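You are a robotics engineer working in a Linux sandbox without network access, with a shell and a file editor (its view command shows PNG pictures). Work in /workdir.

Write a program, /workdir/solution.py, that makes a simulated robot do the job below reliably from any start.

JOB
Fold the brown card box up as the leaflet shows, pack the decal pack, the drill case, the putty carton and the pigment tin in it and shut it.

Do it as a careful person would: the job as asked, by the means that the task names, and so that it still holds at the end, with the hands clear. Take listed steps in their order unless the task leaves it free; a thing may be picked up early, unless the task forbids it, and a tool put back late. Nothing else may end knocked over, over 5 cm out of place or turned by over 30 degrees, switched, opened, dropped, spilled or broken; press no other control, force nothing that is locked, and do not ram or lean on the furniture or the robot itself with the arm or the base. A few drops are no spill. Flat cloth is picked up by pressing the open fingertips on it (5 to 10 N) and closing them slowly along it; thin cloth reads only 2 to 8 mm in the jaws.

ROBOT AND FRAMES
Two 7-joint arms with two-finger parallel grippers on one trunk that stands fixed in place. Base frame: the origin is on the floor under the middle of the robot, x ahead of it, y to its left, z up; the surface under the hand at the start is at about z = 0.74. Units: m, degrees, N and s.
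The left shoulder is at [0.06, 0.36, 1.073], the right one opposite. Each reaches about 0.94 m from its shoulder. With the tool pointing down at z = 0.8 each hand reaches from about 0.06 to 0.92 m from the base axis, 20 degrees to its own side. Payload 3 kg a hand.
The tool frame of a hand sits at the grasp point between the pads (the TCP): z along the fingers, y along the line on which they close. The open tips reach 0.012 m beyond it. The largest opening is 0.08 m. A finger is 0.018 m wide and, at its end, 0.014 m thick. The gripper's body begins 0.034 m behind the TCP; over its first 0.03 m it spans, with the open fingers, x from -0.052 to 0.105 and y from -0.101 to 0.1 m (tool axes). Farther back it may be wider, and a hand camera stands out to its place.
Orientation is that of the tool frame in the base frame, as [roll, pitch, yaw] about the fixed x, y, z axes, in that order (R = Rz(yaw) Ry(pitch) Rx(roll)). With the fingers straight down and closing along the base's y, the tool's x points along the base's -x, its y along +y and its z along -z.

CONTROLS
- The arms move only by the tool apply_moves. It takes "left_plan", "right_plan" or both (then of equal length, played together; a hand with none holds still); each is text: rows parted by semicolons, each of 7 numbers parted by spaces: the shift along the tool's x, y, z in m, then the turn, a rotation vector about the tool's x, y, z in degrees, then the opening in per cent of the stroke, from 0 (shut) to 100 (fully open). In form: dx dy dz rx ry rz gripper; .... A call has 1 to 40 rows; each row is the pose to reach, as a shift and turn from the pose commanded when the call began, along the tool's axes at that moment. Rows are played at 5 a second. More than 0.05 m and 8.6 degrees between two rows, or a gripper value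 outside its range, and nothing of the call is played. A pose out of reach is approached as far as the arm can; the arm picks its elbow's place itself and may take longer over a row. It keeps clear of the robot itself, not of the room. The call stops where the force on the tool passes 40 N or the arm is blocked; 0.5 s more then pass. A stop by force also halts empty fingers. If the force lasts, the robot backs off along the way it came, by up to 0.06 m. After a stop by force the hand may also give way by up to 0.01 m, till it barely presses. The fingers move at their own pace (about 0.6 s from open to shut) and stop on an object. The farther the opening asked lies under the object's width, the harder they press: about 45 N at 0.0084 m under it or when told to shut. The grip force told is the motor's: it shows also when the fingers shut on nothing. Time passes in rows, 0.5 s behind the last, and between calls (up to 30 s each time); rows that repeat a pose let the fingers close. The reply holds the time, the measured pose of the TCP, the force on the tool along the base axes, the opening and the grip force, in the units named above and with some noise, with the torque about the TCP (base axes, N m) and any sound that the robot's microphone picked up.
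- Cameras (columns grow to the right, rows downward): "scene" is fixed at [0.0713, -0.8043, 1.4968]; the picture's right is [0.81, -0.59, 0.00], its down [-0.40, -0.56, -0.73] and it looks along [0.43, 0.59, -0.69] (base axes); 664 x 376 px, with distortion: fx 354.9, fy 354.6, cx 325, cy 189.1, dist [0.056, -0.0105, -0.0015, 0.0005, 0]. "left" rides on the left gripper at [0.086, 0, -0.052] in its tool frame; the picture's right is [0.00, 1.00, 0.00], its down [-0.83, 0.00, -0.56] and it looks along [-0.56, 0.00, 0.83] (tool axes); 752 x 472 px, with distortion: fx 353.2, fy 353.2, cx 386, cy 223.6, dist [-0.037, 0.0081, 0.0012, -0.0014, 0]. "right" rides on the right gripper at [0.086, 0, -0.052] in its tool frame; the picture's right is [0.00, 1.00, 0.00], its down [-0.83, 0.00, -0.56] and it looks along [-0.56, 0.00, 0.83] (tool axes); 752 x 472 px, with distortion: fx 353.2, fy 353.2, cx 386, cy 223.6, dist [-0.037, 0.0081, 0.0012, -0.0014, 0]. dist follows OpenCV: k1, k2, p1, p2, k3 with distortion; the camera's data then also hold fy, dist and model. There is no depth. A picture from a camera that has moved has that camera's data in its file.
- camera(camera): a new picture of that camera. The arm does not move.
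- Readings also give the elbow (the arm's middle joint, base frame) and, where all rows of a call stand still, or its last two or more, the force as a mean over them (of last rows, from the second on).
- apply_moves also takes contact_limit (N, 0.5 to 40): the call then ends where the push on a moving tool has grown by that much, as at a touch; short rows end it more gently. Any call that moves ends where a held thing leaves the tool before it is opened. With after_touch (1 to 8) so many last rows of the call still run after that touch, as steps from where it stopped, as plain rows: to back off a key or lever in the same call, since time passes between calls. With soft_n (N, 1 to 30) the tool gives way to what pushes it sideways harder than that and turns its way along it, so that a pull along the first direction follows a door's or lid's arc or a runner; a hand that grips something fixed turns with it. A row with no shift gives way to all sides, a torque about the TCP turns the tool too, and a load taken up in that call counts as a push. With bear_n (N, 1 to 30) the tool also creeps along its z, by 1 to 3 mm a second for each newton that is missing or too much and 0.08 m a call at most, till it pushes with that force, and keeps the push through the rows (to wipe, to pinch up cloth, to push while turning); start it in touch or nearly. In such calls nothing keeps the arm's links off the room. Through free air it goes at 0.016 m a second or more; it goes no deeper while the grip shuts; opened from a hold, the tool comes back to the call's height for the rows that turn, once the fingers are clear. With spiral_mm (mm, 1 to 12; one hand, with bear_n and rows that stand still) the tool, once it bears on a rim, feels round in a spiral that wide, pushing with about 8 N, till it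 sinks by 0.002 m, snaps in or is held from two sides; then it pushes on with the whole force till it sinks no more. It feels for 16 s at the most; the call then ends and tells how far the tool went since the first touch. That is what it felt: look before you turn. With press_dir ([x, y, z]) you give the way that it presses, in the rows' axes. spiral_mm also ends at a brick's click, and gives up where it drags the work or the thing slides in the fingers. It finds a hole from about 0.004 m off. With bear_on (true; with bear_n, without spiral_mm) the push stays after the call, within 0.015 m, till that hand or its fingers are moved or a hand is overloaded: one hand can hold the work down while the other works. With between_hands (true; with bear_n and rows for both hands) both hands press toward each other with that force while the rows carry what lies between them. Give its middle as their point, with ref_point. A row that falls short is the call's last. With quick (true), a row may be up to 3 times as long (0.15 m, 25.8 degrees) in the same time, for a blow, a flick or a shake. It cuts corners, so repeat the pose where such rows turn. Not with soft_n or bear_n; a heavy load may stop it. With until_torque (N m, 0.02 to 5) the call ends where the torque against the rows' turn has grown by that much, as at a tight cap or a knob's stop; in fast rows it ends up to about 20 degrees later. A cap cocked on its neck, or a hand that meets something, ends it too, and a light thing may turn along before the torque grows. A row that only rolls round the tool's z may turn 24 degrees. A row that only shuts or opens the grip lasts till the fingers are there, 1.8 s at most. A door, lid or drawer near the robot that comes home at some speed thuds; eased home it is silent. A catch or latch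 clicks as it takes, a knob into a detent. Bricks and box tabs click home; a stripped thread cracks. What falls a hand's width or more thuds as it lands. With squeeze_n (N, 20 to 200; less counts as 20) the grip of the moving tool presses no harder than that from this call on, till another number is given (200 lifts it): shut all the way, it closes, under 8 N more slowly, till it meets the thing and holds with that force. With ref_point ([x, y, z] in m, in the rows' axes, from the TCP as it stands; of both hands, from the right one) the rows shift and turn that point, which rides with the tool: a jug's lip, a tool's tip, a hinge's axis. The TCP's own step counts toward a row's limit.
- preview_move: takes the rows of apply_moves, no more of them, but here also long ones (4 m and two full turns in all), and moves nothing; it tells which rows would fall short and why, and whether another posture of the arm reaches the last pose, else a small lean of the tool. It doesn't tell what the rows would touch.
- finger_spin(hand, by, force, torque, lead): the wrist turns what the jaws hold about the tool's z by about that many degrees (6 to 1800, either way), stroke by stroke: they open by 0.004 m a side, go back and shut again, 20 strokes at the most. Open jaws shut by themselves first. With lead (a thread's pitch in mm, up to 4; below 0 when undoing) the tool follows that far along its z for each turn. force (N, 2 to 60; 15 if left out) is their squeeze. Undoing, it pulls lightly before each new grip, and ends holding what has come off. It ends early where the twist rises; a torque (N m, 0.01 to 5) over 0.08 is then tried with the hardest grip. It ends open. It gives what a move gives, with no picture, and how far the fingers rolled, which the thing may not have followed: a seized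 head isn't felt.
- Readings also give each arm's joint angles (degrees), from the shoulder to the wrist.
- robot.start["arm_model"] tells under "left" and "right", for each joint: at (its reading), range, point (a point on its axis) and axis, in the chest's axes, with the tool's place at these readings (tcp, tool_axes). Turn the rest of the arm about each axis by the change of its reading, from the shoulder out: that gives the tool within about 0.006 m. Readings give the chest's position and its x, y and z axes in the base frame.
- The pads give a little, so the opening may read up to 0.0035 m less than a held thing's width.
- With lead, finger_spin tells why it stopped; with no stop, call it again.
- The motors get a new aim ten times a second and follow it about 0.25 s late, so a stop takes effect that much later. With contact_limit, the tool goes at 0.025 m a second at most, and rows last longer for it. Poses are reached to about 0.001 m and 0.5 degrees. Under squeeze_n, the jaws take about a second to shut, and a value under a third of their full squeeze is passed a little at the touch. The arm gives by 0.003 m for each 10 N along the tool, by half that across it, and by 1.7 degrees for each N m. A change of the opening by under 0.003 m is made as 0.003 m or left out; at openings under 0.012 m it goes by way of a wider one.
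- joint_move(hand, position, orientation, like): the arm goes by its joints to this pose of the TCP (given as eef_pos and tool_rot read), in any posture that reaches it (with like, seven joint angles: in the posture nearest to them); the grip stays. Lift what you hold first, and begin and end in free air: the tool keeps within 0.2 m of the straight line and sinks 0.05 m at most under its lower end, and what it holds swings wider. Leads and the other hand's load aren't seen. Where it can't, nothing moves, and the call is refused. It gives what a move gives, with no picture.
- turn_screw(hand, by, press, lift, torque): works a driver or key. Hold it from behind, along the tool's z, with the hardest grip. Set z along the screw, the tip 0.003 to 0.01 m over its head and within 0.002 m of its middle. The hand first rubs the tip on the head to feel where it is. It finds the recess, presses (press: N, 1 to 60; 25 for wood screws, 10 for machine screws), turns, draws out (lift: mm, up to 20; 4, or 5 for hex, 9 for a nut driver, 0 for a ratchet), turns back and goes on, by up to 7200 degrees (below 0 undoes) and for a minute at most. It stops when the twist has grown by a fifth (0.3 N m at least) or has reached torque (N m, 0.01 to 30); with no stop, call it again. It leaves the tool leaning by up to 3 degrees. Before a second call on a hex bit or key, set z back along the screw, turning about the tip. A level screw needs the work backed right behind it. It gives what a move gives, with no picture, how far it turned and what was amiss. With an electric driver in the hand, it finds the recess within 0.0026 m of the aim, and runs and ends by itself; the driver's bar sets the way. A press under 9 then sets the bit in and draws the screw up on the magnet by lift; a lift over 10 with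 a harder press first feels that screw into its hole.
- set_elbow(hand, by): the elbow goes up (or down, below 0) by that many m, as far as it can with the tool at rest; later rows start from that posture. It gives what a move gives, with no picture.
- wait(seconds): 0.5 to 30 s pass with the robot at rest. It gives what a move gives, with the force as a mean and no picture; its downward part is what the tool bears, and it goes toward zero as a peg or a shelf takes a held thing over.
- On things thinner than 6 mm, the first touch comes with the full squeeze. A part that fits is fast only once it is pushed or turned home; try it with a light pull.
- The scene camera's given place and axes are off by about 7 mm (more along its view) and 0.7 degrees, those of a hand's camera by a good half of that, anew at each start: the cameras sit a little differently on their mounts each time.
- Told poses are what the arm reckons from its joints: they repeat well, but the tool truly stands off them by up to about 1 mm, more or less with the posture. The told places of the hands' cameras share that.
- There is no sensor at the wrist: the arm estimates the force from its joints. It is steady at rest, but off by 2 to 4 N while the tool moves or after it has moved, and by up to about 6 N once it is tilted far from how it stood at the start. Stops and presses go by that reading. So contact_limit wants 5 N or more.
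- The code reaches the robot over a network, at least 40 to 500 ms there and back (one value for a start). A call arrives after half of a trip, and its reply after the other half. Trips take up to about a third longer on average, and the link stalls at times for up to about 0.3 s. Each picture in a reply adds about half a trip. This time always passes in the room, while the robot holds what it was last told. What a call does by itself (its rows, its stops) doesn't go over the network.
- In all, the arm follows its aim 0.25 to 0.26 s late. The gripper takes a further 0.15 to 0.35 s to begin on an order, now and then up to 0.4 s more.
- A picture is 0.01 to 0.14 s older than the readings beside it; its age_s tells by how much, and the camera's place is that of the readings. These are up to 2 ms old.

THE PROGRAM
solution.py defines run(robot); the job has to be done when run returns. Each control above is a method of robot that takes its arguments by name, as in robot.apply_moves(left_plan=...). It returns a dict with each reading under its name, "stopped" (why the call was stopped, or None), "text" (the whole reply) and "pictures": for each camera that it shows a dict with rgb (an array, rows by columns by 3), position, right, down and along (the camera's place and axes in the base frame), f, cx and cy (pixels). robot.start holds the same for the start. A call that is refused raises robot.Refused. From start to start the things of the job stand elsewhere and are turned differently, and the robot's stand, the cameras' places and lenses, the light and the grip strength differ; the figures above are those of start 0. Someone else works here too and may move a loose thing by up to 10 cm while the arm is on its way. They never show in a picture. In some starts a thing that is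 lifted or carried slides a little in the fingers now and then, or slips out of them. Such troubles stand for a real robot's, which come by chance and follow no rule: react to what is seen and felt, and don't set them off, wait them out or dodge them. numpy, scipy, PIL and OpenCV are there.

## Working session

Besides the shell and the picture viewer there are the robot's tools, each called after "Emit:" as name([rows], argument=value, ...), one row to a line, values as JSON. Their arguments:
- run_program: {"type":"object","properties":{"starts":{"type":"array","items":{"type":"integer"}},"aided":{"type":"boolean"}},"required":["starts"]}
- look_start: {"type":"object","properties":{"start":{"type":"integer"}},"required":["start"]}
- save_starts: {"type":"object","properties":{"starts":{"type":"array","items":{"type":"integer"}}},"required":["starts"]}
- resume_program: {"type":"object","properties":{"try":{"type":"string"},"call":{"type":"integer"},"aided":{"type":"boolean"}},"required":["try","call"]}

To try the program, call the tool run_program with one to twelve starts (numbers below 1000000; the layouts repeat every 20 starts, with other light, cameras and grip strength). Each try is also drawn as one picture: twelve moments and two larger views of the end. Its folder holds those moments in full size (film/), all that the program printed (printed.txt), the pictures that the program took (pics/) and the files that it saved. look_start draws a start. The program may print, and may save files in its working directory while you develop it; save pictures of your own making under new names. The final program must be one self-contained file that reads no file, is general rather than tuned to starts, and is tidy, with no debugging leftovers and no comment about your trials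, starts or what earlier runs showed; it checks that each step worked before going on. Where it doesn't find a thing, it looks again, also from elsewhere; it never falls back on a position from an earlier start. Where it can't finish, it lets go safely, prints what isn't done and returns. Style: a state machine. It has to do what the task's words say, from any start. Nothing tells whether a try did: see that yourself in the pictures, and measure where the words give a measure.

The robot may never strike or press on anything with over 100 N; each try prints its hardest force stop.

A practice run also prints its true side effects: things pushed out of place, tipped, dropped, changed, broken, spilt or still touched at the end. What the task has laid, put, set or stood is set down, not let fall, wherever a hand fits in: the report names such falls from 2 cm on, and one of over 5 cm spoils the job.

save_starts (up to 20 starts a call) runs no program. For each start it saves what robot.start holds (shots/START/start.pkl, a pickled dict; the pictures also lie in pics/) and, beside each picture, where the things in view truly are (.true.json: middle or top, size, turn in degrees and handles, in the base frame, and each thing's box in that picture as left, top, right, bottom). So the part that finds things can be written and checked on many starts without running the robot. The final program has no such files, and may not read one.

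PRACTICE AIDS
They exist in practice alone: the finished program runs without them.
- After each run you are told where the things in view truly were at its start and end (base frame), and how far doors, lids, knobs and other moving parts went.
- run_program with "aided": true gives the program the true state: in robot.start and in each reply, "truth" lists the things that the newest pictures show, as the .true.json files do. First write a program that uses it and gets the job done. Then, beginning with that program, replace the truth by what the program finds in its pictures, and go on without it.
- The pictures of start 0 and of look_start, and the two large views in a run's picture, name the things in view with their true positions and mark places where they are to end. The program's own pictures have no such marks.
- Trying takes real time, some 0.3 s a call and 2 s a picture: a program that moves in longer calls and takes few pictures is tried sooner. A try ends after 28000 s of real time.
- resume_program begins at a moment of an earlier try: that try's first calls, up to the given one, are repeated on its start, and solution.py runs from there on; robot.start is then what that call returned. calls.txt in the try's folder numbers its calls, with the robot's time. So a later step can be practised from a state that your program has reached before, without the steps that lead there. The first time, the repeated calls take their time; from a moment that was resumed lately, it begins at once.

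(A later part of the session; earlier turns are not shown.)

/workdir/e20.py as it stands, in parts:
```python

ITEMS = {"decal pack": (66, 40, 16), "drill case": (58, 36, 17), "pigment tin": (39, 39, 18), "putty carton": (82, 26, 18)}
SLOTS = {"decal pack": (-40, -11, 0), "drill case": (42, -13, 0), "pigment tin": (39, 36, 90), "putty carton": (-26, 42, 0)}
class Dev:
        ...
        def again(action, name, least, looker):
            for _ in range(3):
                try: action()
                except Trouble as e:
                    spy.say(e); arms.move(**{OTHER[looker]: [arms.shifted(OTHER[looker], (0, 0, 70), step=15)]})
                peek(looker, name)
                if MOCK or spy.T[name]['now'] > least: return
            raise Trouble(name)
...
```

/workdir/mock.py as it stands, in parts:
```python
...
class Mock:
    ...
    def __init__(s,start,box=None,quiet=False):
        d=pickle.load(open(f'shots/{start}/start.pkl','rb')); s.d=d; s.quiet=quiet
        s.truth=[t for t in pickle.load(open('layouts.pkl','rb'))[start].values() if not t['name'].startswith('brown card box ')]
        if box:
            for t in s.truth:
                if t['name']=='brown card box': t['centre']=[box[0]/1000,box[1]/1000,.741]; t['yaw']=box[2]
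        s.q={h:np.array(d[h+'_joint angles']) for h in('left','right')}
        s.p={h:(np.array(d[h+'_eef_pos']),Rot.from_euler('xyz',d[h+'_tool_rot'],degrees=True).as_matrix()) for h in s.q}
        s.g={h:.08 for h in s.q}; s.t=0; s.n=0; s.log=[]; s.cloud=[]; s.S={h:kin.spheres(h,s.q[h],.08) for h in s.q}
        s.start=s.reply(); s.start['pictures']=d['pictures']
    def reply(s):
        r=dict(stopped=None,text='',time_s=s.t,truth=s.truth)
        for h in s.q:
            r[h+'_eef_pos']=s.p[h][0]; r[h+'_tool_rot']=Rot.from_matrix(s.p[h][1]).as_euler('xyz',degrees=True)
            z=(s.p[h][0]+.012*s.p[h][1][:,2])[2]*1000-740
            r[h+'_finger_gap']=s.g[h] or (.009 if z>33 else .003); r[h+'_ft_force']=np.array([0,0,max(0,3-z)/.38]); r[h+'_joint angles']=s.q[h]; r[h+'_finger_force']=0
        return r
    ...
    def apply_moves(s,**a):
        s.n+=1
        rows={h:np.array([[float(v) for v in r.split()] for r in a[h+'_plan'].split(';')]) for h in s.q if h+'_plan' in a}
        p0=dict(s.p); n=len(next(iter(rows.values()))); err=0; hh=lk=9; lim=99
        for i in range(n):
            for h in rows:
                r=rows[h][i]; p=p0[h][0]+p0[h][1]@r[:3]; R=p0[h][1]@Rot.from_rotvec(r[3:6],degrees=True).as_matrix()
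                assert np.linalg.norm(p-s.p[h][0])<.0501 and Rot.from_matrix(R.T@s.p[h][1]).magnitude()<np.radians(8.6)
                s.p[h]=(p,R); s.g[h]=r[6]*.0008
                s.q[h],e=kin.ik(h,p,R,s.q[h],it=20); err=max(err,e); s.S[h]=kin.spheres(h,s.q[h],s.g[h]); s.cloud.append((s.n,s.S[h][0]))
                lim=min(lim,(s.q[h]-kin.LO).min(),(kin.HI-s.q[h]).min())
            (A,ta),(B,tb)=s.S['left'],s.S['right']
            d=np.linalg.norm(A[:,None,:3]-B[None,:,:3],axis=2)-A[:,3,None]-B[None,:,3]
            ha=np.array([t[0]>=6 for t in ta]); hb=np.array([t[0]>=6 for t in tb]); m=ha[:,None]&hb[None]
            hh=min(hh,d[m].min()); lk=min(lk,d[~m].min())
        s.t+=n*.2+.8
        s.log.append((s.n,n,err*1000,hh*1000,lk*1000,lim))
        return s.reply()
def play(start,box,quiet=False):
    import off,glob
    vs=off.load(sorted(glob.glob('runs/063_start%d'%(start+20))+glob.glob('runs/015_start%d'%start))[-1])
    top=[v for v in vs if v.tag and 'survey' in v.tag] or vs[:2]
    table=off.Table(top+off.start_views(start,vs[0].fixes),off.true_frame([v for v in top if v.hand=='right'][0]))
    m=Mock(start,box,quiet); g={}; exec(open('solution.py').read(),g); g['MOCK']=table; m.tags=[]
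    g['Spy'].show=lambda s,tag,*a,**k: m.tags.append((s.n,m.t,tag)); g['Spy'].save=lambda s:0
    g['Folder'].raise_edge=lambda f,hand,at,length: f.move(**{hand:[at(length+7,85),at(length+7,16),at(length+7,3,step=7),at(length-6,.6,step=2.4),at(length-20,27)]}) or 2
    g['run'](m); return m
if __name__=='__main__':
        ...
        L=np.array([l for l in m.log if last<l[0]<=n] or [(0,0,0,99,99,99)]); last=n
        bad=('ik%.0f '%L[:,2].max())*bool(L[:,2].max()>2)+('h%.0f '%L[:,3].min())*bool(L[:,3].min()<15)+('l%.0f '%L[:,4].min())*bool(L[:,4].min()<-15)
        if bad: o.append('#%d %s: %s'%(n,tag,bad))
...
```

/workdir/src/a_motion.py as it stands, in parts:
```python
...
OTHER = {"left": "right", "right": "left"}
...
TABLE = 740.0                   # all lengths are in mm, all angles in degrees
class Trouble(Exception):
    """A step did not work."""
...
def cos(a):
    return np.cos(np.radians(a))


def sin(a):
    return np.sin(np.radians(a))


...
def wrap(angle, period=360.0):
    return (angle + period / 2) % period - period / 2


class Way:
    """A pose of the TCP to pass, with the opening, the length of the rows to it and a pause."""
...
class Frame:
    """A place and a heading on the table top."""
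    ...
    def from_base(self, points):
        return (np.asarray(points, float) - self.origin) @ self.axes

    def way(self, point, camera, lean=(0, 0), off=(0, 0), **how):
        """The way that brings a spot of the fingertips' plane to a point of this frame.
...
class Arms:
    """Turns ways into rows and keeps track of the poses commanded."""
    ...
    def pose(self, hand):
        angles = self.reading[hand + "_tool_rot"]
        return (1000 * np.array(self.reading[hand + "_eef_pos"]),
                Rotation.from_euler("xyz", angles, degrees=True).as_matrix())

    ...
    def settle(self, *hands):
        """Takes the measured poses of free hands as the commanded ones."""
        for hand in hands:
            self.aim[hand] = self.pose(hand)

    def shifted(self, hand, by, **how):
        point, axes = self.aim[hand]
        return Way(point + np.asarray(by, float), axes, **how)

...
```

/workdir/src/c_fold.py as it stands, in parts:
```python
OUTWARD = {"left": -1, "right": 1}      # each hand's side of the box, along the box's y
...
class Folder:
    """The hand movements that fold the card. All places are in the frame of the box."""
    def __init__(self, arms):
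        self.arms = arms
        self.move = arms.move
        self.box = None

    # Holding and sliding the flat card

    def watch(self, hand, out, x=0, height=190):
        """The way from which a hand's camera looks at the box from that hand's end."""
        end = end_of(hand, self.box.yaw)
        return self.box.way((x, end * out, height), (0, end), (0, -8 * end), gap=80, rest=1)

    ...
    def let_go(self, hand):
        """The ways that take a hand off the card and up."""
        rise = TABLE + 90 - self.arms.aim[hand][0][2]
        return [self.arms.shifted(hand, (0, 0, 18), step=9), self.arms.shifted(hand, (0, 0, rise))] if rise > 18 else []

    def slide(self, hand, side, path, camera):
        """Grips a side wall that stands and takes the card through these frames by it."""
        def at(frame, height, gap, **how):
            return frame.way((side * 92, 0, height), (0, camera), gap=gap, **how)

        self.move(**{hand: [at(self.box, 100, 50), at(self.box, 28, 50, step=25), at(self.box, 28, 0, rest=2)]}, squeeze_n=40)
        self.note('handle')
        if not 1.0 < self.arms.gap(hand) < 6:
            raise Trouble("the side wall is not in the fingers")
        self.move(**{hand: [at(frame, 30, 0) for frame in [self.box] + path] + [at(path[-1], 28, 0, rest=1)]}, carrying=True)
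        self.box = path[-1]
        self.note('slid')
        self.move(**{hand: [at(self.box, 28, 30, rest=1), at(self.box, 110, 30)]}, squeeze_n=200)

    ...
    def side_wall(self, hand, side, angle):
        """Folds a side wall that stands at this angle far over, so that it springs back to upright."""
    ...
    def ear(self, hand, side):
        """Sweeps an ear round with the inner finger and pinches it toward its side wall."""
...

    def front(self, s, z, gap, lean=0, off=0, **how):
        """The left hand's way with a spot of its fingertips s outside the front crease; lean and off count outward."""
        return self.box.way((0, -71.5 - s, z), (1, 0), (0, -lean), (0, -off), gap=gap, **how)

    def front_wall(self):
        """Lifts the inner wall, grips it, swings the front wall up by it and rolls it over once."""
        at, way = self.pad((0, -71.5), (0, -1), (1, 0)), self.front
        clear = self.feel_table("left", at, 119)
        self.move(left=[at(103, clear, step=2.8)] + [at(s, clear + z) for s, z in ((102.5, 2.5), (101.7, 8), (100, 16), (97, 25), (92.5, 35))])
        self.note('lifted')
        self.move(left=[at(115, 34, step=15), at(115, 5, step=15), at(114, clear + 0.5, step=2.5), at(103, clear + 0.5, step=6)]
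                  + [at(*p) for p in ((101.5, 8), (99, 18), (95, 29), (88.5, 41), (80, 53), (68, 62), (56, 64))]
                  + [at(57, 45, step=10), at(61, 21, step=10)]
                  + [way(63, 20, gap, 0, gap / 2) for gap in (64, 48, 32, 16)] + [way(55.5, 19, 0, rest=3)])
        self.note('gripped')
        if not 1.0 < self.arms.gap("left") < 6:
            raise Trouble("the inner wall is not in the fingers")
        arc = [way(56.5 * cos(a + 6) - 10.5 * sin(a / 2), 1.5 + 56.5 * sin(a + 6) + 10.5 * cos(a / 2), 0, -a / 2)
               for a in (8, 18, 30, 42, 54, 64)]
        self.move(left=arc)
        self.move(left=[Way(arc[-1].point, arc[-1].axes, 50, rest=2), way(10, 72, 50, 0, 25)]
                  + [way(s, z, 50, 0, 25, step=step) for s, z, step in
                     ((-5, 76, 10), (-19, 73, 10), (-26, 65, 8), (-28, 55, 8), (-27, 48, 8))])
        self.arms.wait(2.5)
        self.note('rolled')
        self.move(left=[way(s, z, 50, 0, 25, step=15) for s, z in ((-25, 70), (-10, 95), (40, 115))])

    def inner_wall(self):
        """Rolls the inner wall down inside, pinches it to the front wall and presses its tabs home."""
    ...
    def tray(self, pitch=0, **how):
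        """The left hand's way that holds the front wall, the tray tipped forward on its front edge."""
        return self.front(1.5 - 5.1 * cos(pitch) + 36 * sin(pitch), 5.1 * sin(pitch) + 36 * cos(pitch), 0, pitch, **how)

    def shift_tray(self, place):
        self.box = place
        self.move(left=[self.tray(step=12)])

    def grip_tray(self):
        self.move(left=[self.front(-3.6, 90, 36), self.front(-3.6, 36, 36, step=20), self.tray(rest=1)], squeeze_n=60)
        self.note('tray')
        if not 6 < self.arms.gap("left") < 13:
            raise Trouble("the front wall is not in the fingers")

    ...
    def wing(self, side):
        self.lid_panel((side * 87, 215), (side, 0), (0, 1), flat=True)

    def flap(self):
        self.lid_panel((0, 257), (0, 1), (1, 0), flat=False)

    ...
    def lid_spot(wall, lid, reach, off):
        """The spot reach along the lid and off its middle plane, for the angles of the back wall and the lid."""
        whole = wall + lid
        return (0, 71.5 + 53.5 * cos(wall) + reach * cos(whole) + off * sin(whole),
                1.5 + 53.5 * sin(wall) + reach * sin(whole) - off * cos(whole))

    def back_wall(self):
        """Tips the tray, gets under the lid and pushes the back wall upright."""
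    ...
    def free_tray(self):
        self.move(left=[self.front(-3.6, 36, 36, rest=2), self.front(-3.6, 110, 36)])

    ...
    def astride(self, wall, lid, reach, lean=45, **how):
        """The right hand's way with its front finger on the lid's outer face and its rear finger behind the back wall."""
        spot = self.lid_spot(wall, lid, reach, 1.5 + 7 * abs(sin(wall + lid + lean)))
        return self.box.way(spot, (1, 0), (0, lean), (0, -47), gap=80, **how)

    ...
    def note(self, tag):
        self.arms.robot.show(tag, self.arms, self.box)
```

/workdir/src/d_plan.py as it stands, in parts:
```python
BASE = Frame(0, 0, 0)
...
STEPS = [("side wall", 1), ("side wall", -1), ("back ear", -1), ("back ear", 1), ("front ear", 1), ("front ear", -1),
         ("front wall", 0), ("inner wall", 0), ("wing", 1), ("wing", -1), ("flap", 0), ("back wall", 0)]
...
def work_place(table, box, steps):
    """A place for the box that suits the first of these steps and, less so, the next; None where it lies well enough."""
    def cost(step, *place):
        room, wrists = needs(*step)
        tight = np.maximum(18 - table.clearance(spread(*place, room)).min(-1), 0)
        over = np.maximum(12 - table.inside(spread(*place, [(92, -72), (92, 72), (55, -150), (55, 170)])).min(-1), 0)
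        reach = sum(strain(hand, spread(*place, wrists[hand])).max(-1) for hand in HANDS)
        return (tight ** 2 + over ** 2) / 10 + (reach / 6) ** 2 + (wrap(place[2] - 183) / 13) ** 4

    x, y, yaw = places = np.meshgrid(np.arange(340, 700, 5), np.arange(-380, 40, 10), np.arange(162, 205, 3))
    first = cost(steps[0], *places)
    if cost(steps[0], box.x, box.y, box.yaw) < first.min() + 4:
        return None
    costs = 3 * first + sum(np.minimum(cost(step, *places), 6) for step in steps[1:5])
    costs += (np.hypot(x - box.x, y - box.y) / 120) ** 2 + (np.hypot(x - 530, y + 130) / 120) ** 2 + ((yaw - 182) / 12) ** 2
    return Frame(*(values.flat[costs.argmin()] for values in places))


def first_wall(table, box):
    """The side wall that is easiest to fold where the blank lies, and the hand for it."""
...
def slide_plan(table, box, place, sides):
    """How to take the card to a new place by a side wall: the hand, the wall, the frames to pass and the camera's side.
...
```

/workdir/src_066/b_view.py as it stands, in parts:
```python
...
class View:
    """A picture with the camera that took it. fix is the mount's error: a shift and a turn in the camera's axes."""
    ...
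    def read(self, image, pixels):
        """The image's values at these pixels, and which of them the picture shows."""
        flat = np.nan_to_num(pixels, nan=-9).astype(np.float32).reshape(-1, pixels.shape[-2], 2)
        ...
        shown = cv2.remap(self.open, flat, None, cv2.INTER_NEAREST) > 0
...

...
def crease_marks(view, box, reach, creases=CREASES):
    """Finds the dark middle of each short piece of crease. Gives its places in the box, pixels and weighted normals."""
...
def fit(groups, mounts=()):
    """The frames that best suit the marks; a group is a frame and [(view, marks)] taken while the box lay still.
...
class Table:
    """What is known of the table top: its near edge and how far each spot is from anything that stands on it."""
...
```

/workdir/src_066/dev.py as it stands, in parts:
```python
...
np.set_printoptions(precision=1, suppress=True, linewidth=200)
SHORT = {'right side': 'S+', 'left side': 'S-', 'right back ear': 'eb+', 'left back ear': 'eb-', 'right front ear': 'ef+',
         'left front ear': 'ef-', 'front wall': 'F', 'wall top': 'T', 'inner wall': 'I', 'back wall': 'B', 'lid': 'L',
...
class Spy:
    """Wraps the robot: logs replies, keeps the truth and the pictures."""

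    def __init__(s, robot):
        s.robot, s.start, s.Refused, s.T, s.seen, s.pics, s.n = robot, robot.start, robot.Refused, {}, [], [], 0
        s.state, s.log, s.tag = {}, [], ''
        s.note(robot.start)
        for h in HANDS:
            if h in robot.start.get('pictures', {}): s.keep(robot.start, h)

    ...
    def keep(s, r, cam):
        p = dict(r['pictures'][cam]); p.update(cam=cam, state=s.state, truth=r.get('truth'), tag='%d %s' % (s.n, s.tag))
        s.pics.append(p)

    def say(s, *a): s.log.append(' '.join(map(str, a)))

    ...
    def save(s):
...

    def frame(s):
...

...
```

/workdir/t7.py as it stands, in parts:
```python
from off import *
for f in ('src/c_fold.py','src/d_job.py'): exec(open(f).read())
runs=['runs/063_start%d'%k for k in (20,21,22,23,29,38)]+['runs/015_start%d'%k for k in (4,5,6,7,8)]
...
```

```bash
cd /workdir; python - <<'EOF'
p='src/c_fold.py'; s=open(p).read()
s=s.replace('''        self.box = None
''','''        self.box = None
        self.gripped = None     # where the left hand reckons the box to be while it grips the front wall
''')
s=s.replace('''    def front(self, s, z, gap, lean=0, off=0, **how):''','''    def front(self, s, z, gap, lean=0, off=0, box=None, **how):''')
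s=s.replace('''        return self.box.way((0, -71.5 - s, z), (1, 0)''','''        return (box or self.box).way((0, -71.5 - s, z), (1, 0)''')
s=s.replace('''0, pitch, **how)

    def shift_tray(self, place):
        self.box = place
''','''0, pitch,
                          box=self.gripped, **how)

    def shift_tray(self, place):
        self.box = self.gripped = place
''')
s=s.replace('''    def grip_tray(self):
''','''    def grip_tray(self):
        self.gripped = self.box
''')
s=s.replace('''        self.move(left=[self.front(-3.6, 36, 36, rest=2), self.front(-3.6, 110, 36)])''',
'''        self.move(left=[self.arms.shifted("left", (0, 0, 0), gap=36, rest=2), self.arms.shifted("left", (0, 0, 75))], squeeze_n=200)''')
open(p,'w').write(s)
EOF
cat > src/f_job.py <<'EOF'


# The things to pack: length, width and height, and their place and turn in the box.
ITEMS = {"decal pack": ((66, 40, 16), (-40, -11, 0)), "drill case": ((58, 36, 17), (42, -13, 0)),
         "pigment tin": ((39, 39, 18), (39, 36, 90)), "putty carton": ((82, 26, 18), (-26, 42, 0))}
LID_STEPS = ("wing", "flap", "back wall")
SURVEYS = [((555, 170), (555, -230)), ((480, 60), (480, -400)), ((640, 260), (640, -140))]


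class Job:
    """The state machine: each state is a method that gives the name of the next state."""

    def __init__(self, robot):
        self.robot = robot
        self.arms = Arms(robot)
        self.hands = Folder(self.arms)
        self.fixes = {hand: np.zeros(6) for hand in HANDS}
        self.todo = STEPS + [(name, 0) for name in ITEMS] + [("lid", 0)]
        self.done, self.tries, self.tried = [], Counter(), False
        self.table, self.groups, self.views = None, [], []
        self.opener, self.holder, self.angle, self.clicks = "right", None, 0, 0
        self.items = {}

    def run(self):
        state, troubles = "survey", 0
        while state != "end":
            try:
                state = getattr(self, state)()
            except (Trouble, self.robot.Refused) as trouble:
                print("%s: %s" % (state, trouble))
                troubles += 1
                state = "end" if state == "leave" else "back_off" if troubles < 14 else "leave"
        if self.todo:
            print("Not done: " + ", ".join(dict.fromkeys(name for name, _ in self.todo)))
        else:
            print("The box is folded, packed and shut.")

    @property
    def box(self):
        return self.hands.box

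    @property
    def worker(self):
        """The hand that does the step at hand."""
        if not self.done:
            return self.opener
        return "right" if self.todo[0][0] in ("side wall", "back ear") + LID_STEPS else "left"

    def move(self, hand, ways, **options):
        self.arms.move(**{hand: ways}, **options)

    def look(self, *hands):
        self.arms.settle(*hands)
        self.views = [View(self.robot.camera(camera=hand)["pictures"][hand], hand, self.arms.pose(hand),
                           self.arms.gap(hand), self.fixes) for hand in hands]
        return self.views

    def watching(self, hand):
        """The way from which a hand looks at the step at hand."""
        name, side = self.todo[0]
        if ("back wall", 0) in self.done or name == "back wall" and self.tried:
            return self.hands.watch(hand, 60) if hand == "left" else self.hands.astride(34, 0, 240)
        if name in LID_STEPS:
            return self.hands.watch(hand, 250, height=160) if hand == "right" else self.hands.watch(hand, 70)
        return self.hands.watch(hand, 70, 40 * side) if hand == self.worker else self.hands.watch(hand, 185, height=170)

    def stand_back(self):
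        """Takes both hands off the box and up to where they see it."""
        self.arms.move(**{hand: self.hands.let_go(hand) + [self.watching(hand)] for hand in HANDS})
        self.holder = None

    def overview(self, spots):
        ways = {hand: [self.arms.shifted(hand, (0, 0, max(0, TABLE + 350 - self.arms.aim[hand][0][2]))),
                       BASE.way((*spot, 460), (-1, 0), (34, 0), gap=80, rest=1)] for hand, spot in zip(HANDS, spots)}
        self.arms.move(**ways)
        return self.look(*HANDS)

    # The states

    def survey(self):
        """Finds the flat blank and maps the table."""
        seen = [View(self.robot.start["pictures"][hand], hand, self.arms.pose(hand), 80, self.fixes)
                for hand in HANDS if hand in self.robot.start["pictures"] and not self.views]
        for spots in SURVEYS:
            seen += self.overview(spots)
            if self.find_blank():
                self.table = self.map_table(seen)
                self.choose_opener()
                return "find_box"
        raise Trouble("the flat box is not to be seen")

    def choose_opener(self):
        self.opener, side = first_wall(self.table, self.box)
        self.todo[:2] = ("side wall", side), ("side wall", -side)

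    def find_box(self):
        """Looks at the box with both hands clear of it, and from farther up where it is not as expected."""
        self.stand_back()
        if self.locate(self.look(*HANDS)):
            return "check"
        for spots in SURVEYS:
            if self.search(self.overview(spots)):
                self.tries["search"] += 1
                if not self.done and not self.tried:
                    self.choose_opener()
                return "find_box" if self.tries["search"] < 8 else "leave"
        raise Trouble("the box is not to be seen")

    def check(self):
        """Sees whether the step that was tried has worked, and goes on to the next one or tries again."""
        if self.tried and self.made(self.todo[0]):
            self.done.append(self.todo.pop(0))
            self.angle = 0
        self.tried = False
        if not self.todo:
            return "leave"
        self.tries[self.todo[0]] += 1
        name = self.todo[0][0]
        if self.tries[self.todo[0]] > 6:
            return "leave"
        return "pick" if name in ITEMS else "shut" if name == "lid" else "grip" if name in LID_STEPS else "place"

    def place(self):
        """Slides the card to where the hands have room for the step."""
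        walls = [side for name, side in self.done if name == "side wall"]
        place = walls and self.tries[self.todo[0]] < 4 and work_place(self.table, self.box, self.todo)
        if not place:
            return "hold"
        hand, side, path, camera = slide_plan(self.table, self.box, place, walls)
        other = OTHER[hand]
        self.stand_back()
        self.move(other, [BASE.way((480, -100 - 330 * OUTWARD[other], 230), (0, -OUTWARD[other]), gap=80)])
        self.hands.slide(hand, side, path, camera)
        return "find_box"

    def hold(self):
        """Has the idle hand hold the card down, and looks where it then lies."""
        worker, holder = self.worker, OTHER[self.worker]
        if self.holder == worker:
            self.stand_back()
            if not self.locate(self.look(*HANDS)):
                return "find_box"
        if self.holder != holder:
            self.hands.hold(holder)
            self.holder = holder
            self.move(worker, [self.watching(worker)])
            if not self.locate(self.look(worker)):
                return "find_box"
        return "fold"

    def grip(self):
        """Takes the tray by its front wall and brings it to where the lid can be worked."""
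        place = work_place(self.table, self.box, self.todo)
        if self.holder != "left" or place:
            if self.holder != "left":
                self.hands.grip_tray()
                self.holder = "left"
            self.move("right", self.hands.let_go("right") + [self.watching("right")])
            if place:
                self.hands.shift_tray(place, self.watching)
            if not self.locate(self.look("right")):
                raise Trouble("the lid is not where the grip should have it")
        return "fold"

    def fold(self):
        """Folds one panel, then looks at it."""
        (name, side), worker, hands = self.todo[0], self.worker, self.hands
        self.tried = True
        if name == "side wall":
            hands.side_wall(worker, side, self.angle)
        elif name.endswith("ear"):
            hands.ear(worker, side)
        elif name == "front wall":
            hands.front_wall()
        elif name == "inner wall":
            self.clicks = hands.inner_wall()
        elif name == "wing":
            hands.wing(side)
        elif name == "flap":
            hands.flap()
        else:
            hands.back_wall()
            hands.free_tray()
            return "find_box"
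        self.move(worker, [self.watching(worker)])
        return "check" if self.locate(self.look(worker)) else "find_box"

    def seek(self, name):
        """Finds a thing and brings the left hand over it. Gives its frame and the height of its top."""
        width = ITEMS[name][0][1]
        for spots in [None] + SURVEYS:
            if spots:
                self.sight(name, self.overview(spots))
            for _ in range(3):
                if name not in self.items:
                    break
                before = self.items.pop(name)[0]
                self.move("left", [self.arms.shifted("left", (0, 0, 20)), before.way((0, 0, 140), (1, 0), gap=width + 12, rest=1)])
                if self.sight(name, self.look("left")) and np.linalg.norm(self.items[name][0].origin - before.origin) < 25:
                    return self.items[name]
        raise Trouble("the %s is not to be seen" % name)

    def pick(self):
        """Grips a thing and lifts it."""
        name = self.todo[0][0]
        item, top = self.seek(name)
        self.move("left", [item.way((0, 0, top + 15), (1, 0)), item.way((0, 0, top - 8), (1, 0), step=8),
                           item.way((0, 0, top - 8), (1, 0), gap=0)], squeeze_n=30)
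        self.hands.note('grip ' + name)
        if abs(self.arms.gap("left") - ITEMS[name][0][1] + 1) > 4:
            raise Trouble("the %s is not in the fingers" % name)
        self.move("left", [item.way((0, 0, 100), (1, 0), step=25)], carrying=True)
        return "put"

    def put(self):
        """Carries the thing over the box, looks where that is, and sets the thing down in it."""
        def at(z, **how):
            return self.box.way((x, y, z), (cos(turned), -sin(turned)), **how)

        name = self.todo[0][0]
        (_, width, height), (x, y, turned) = ITEMS[name]
        self.move("left", [at(130, step=35, rest=1)], carrying=True)
        if not self.locate(self.look("left")):
            raise Trouble("the box has been moved")
        self.tried = True
        self.move("left", [at(75, step=30), at(height + 7, step=20), at(height - 5, step=4)], carrying=True)
        self.hands.note('set')
        self.move("left", [at(height - 5, gap=width + 7, rest=1), at(140, step=30, rest=1)], squeeze_n=200)
        return "check" if self.locate(self.look("left")) else "find_box"

    def shut(self):
        self.move("left", [self.watching("left")])
        if not self.locate(self.look("left")):
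            return "find_box"
        self.tried = True
        self.hands.shut()
        return "find_box"

    def clear_hands(self):
        """Opens the fingers a little and draws each hand back along them, the one that holds the box last."""
        for hand in sorted(HANDS, key=lambda each: each == self.holder):
            self.arms.settle(hand)
            point, axes = self.arms.aim[hand]
            if point[2] < TABLE + 150:
                gap = min(80, self.arms.gap(hand) + 14)
                self.move(hand, [Way(point, axes, gap, rest=2), Way(point - 20 * axes[:, 2], axes, step=7),
                                 Way(point - 75 * axes[:, 2], axes, step=20)], squeeze_n=200)
        self.holder = None

    def back_off(self):
        self.clear_hands()
        return "find_box" if self.table else "survey"

    def leave(self):
        self.clear_hands()
        return "end"
EOF
cat > e25.py <<'EOF'


LR = {1: 'right ', -1: 'left '}


def hinge_name(step):
    name, side = step
    return {'side wall': LR.get(side, '') + 'side', 'wing': LR.get(side, '') + 'lid wing', 'flap': 'lid flap'}.get(name, LR.get(side, '') + name)


class Dev(Job):
    """The job with a log; the truth stands in for what the pictures cannot tell yet."""

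    def __init__(s, robot):
        s.spy = Spy(robot); Job.__init__(s, s.spy)
        for name in ('survey', 'find_box', 'place', 'hold', 'grip', 'fold', 'pick', 'put', 'shut', 'back_off', 'leave'):
            def wrapped(name=name):
                s.spy.tag = '%s %s' % (name, s.todo[:1]); s.spy.done = list(s.done)
                if s.todo and s.todo[0][0] == STOP: return 'end'
                if name in ('fold', 'pick', 'shut', 'back_off', 'leave'): s.spy.say('==', s.spy.tag)
                try: return getattr(Job, name)(s)
                except Trouble as e: s.spy.say('!!', e); s.box and s.hands.note('trouble'); raise
            setattr(s, name, wrapped)

    def look(s, *hands):
        s.spy.box, s.spy.tried, s.spy.fixes = s.box and (s.box.x, s.box.y, s.box.yaw), s.tried, dict(s.fixes)
        views = Job.look(s, *hands)
        return views

    def blank(s, box, views, reaches=(16, 8, 4)):
        for reach in reaches:
            group = box, [(view, crease_marks(view, box, reach)) for view in views]
            frames, miss = fit(s.groups + [group], HANDS); box = frames[-1]
        s.groups.append((box, group[1]))
        return box

    def find_blank(s):
        if MOCK: s.hands.box = s.spy.frame(); return True
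        box, score = find_blank(s.views[1:])
        s.hands.box = s.blank(box, s.views); s.hands.note('blank %.2f' % score)
        return score > .7

    def map_table(s, seen): return MOCK or Table(seen, s.box)

    def locate(s, views):
        if MOCK: s.hands.note(s.spy.tag); return True
        if not s.done and not s.tried and len(s.groups) < 3: s.hands.box = s.blank(s.box, views); s.hands.note('seen'); return True
        s.hands.note(s.spy.tag.split()[0])
        if 'brown card box' not in s.spy.seen: s.spy.say('no box in truth'); return True
        s.hands.box = s.spy.frame(); s.spy.last['box'] = np.zeros(3); return True

    def search(s, views): return s.locate(views)

    def made(s, step):
        if MOCK: return True
        if step[0] in ITEMS:
            t = s.spy.T[step[0]]; p = s.box.from_base(1000 * np.array(t['centre']))
            s.spy.say(step[0], p, wrap(t['yaw'] - s.box.yaw, 180), t['tilt'])
            return abs(p[0]) < 80 and abs(p[1]) < 60 and p[2] < 20
        s.angle = s.spy.T[hinge_name(step)]['now']
        return s.angle > {'side wall': 70, 'front wall': 20, 'inner wall': 80, 'back wall': 25, 'flap': 30, 'lid': 85}.get(step[0], 72)

    def sight(s, name, views):
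        for each in ITEMS:
            if each in s.spy.seen or MOCK:
                t = s.spy.T[each]; size = ITEMS[each][0]
                s.items[each] = Frame(1000 * t['centre'][0], 1000 * t['centre'][1], 45 + (t['yaw'] - 45) % 180 if size[0] > size[1] else 135), 1000 * t['foot_top_z'][1] - TABLE
        return name in s.items


MOCK, STOP = 0, ''


def run(robot):
    d = Dev(robot)
    try: d.run()
    finally: d.spy.save()
EOF
python - <<'EOF'
p='/workdir/src/dev.py'; s=open(p).read()
s=s.replace("tag='%d %s' % (s.n, s.tag))","tag='%d %s' % (s.n, s.tag), **{k: s.__dict__.get(k) for k in ('done', 'box', 'tried', 'fixes')}); p['all'] = dict(s.T)")
open(p,'w').write(s)
p='/workdir/src/c_fold.py'; s=open(p).read()
s=s.replace('''    def shift_tray(self, place):
        self.box = self.gripped = place
        self.move(left=[self.tray(step=12)])
''','''    def shift_tray(self, place, watching):
        """Slides the tray to a new place, while the right hand goes along to where it watches from."""
        self.box = self.gripped = place
        self.move(left=[self.tray(step=14)], right=[watching("right")])
''')
open(p,'w').write(s)
p='/workdir/src/d_plan.py'; s=open(p).read()
s=s.replace("for step in steps[1:5])","for step in steps[1:5] if step in STEPS)")
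open(p,'w').write(s)
p='/workdir/mock.py'; s=open(p).read()
import re
s=s.replace("""    g['Folder'].raise_edge=lambda f,hand,at,length: f.move(**{hand:[at(length+7,85),at(length+7,16),at(length+7,3,step=7),at(length-6,.6,step=2.4),at(length-20,27)]}) or 2
""","""    g['Folder'].pad_off=lambda *a:(0,0)
""")
s=s.replace("r[h+'_finger_gap']=s.g[h] or (.009 if z>33 else .003)","r[h+'_finger_gap']=s.g[h] or (s.open[h]-.013 if s.open[h]>.037 and z>17 and z<19 and s.t>250 else .009 if z>33 else .003)")
s=s.replace("s.g={h:.08 for h in s.q};","s.g={h:.08 for h in s.q}; s.open=dict(s.g);")
s=s.replace("s.g[h]=r[6]*.0008\n","s.g[h]=r[6]*.0008; s.open[h]=s.g[h] or s.open[h]\n")
s=s.replace("L[:,3].min()<15","L[:,3].min()<25").replace("L[:,4].min()<-15","L[:,4].min()<25")
open(p,'w').write(s)
EOF
sed -i 's/\[a-d\]/[a-f]/' mk.sh; ./mk.sh e25.py; time python mock.py 1 2>&1 | tail -8 | cut -c1-900
```

```text
pick: the decal pack is not in the fingers
pick: the decal pack is not in the fingers
pick: the decal pack is not in the fingers
pick: the decal pack is not in the fingers
pick: the decal pack is not in the fingers
pick: the decal pack is not in the fingers
Not done: decal pack, drill case, pigment tin, putty carton, lid
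1 404 #6 find_box [('side wall', 1)]: l5 ; #18 held: l24 ; #24 handle: l15 ; #57 hold [('front ear', 1)]: l22 ; #62 hold [('front ear', 1)]: l4 ; #93 rolled: l-27 ; #96 fold [('front wall', 0)]: l-19 ; #97 down: l22 ; #106 fold [('inner wall', 0)]: l20 ; #107 tray: l20 ; #113 held: ik57 
real	0m8.693s
user	0m8.359s
sys	0m0.296s
```

```bash
cd /workdir; sed -i 's/z>17 and z<19 and s.t>250/z>15.5 and z<18.5 and s.t>250/' mock.py; for l in 3 18; do python mock.py $l 2>&1 | tail -3 | cut -c1-700 & done; wait
```

```text
The box is folded, packed and shut.
3 407 #29 find_box [('side wall', -1)]: l20 ; #80 rolled: l4 ; #83 fold [('front wall', 0)]: l15 ; #101 held: ik59 ; #140 put [('decal pack', 0)]: l21 ; #143 grip drill case: l3 ; #167 put [('putty carton', 0)]: l25 ; #169 shut [('lid', 0)]: l2 
The box is folded, packed and shut.
18 442 #6 find_box [('side wall', 1)]: ik6 ; #10 hold [('side wall', 1)]: ik6 ; #12 lag 0.0 table 0.0: ik51 ; #14 pressed pad 0.0 0.0: ik44 ; #15 raised back 0.0: ik33 ; #16 loose: ik45 ; #18 held: ik40 ; #21 fold [('side wall', 1)]: ik23 ; #24 handle: ik45 ; #69 handle: ik4 ; #103 rolled: l8 ; #106 fold [('front wall', 0)]: l20 ; #177 grip pigment tin: l21 ; #183 put [('pigment tin', 0)]: l15 ; #186 grip putty carton: l-5 ; #194 shut [('lid', 0)]: l11 
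```

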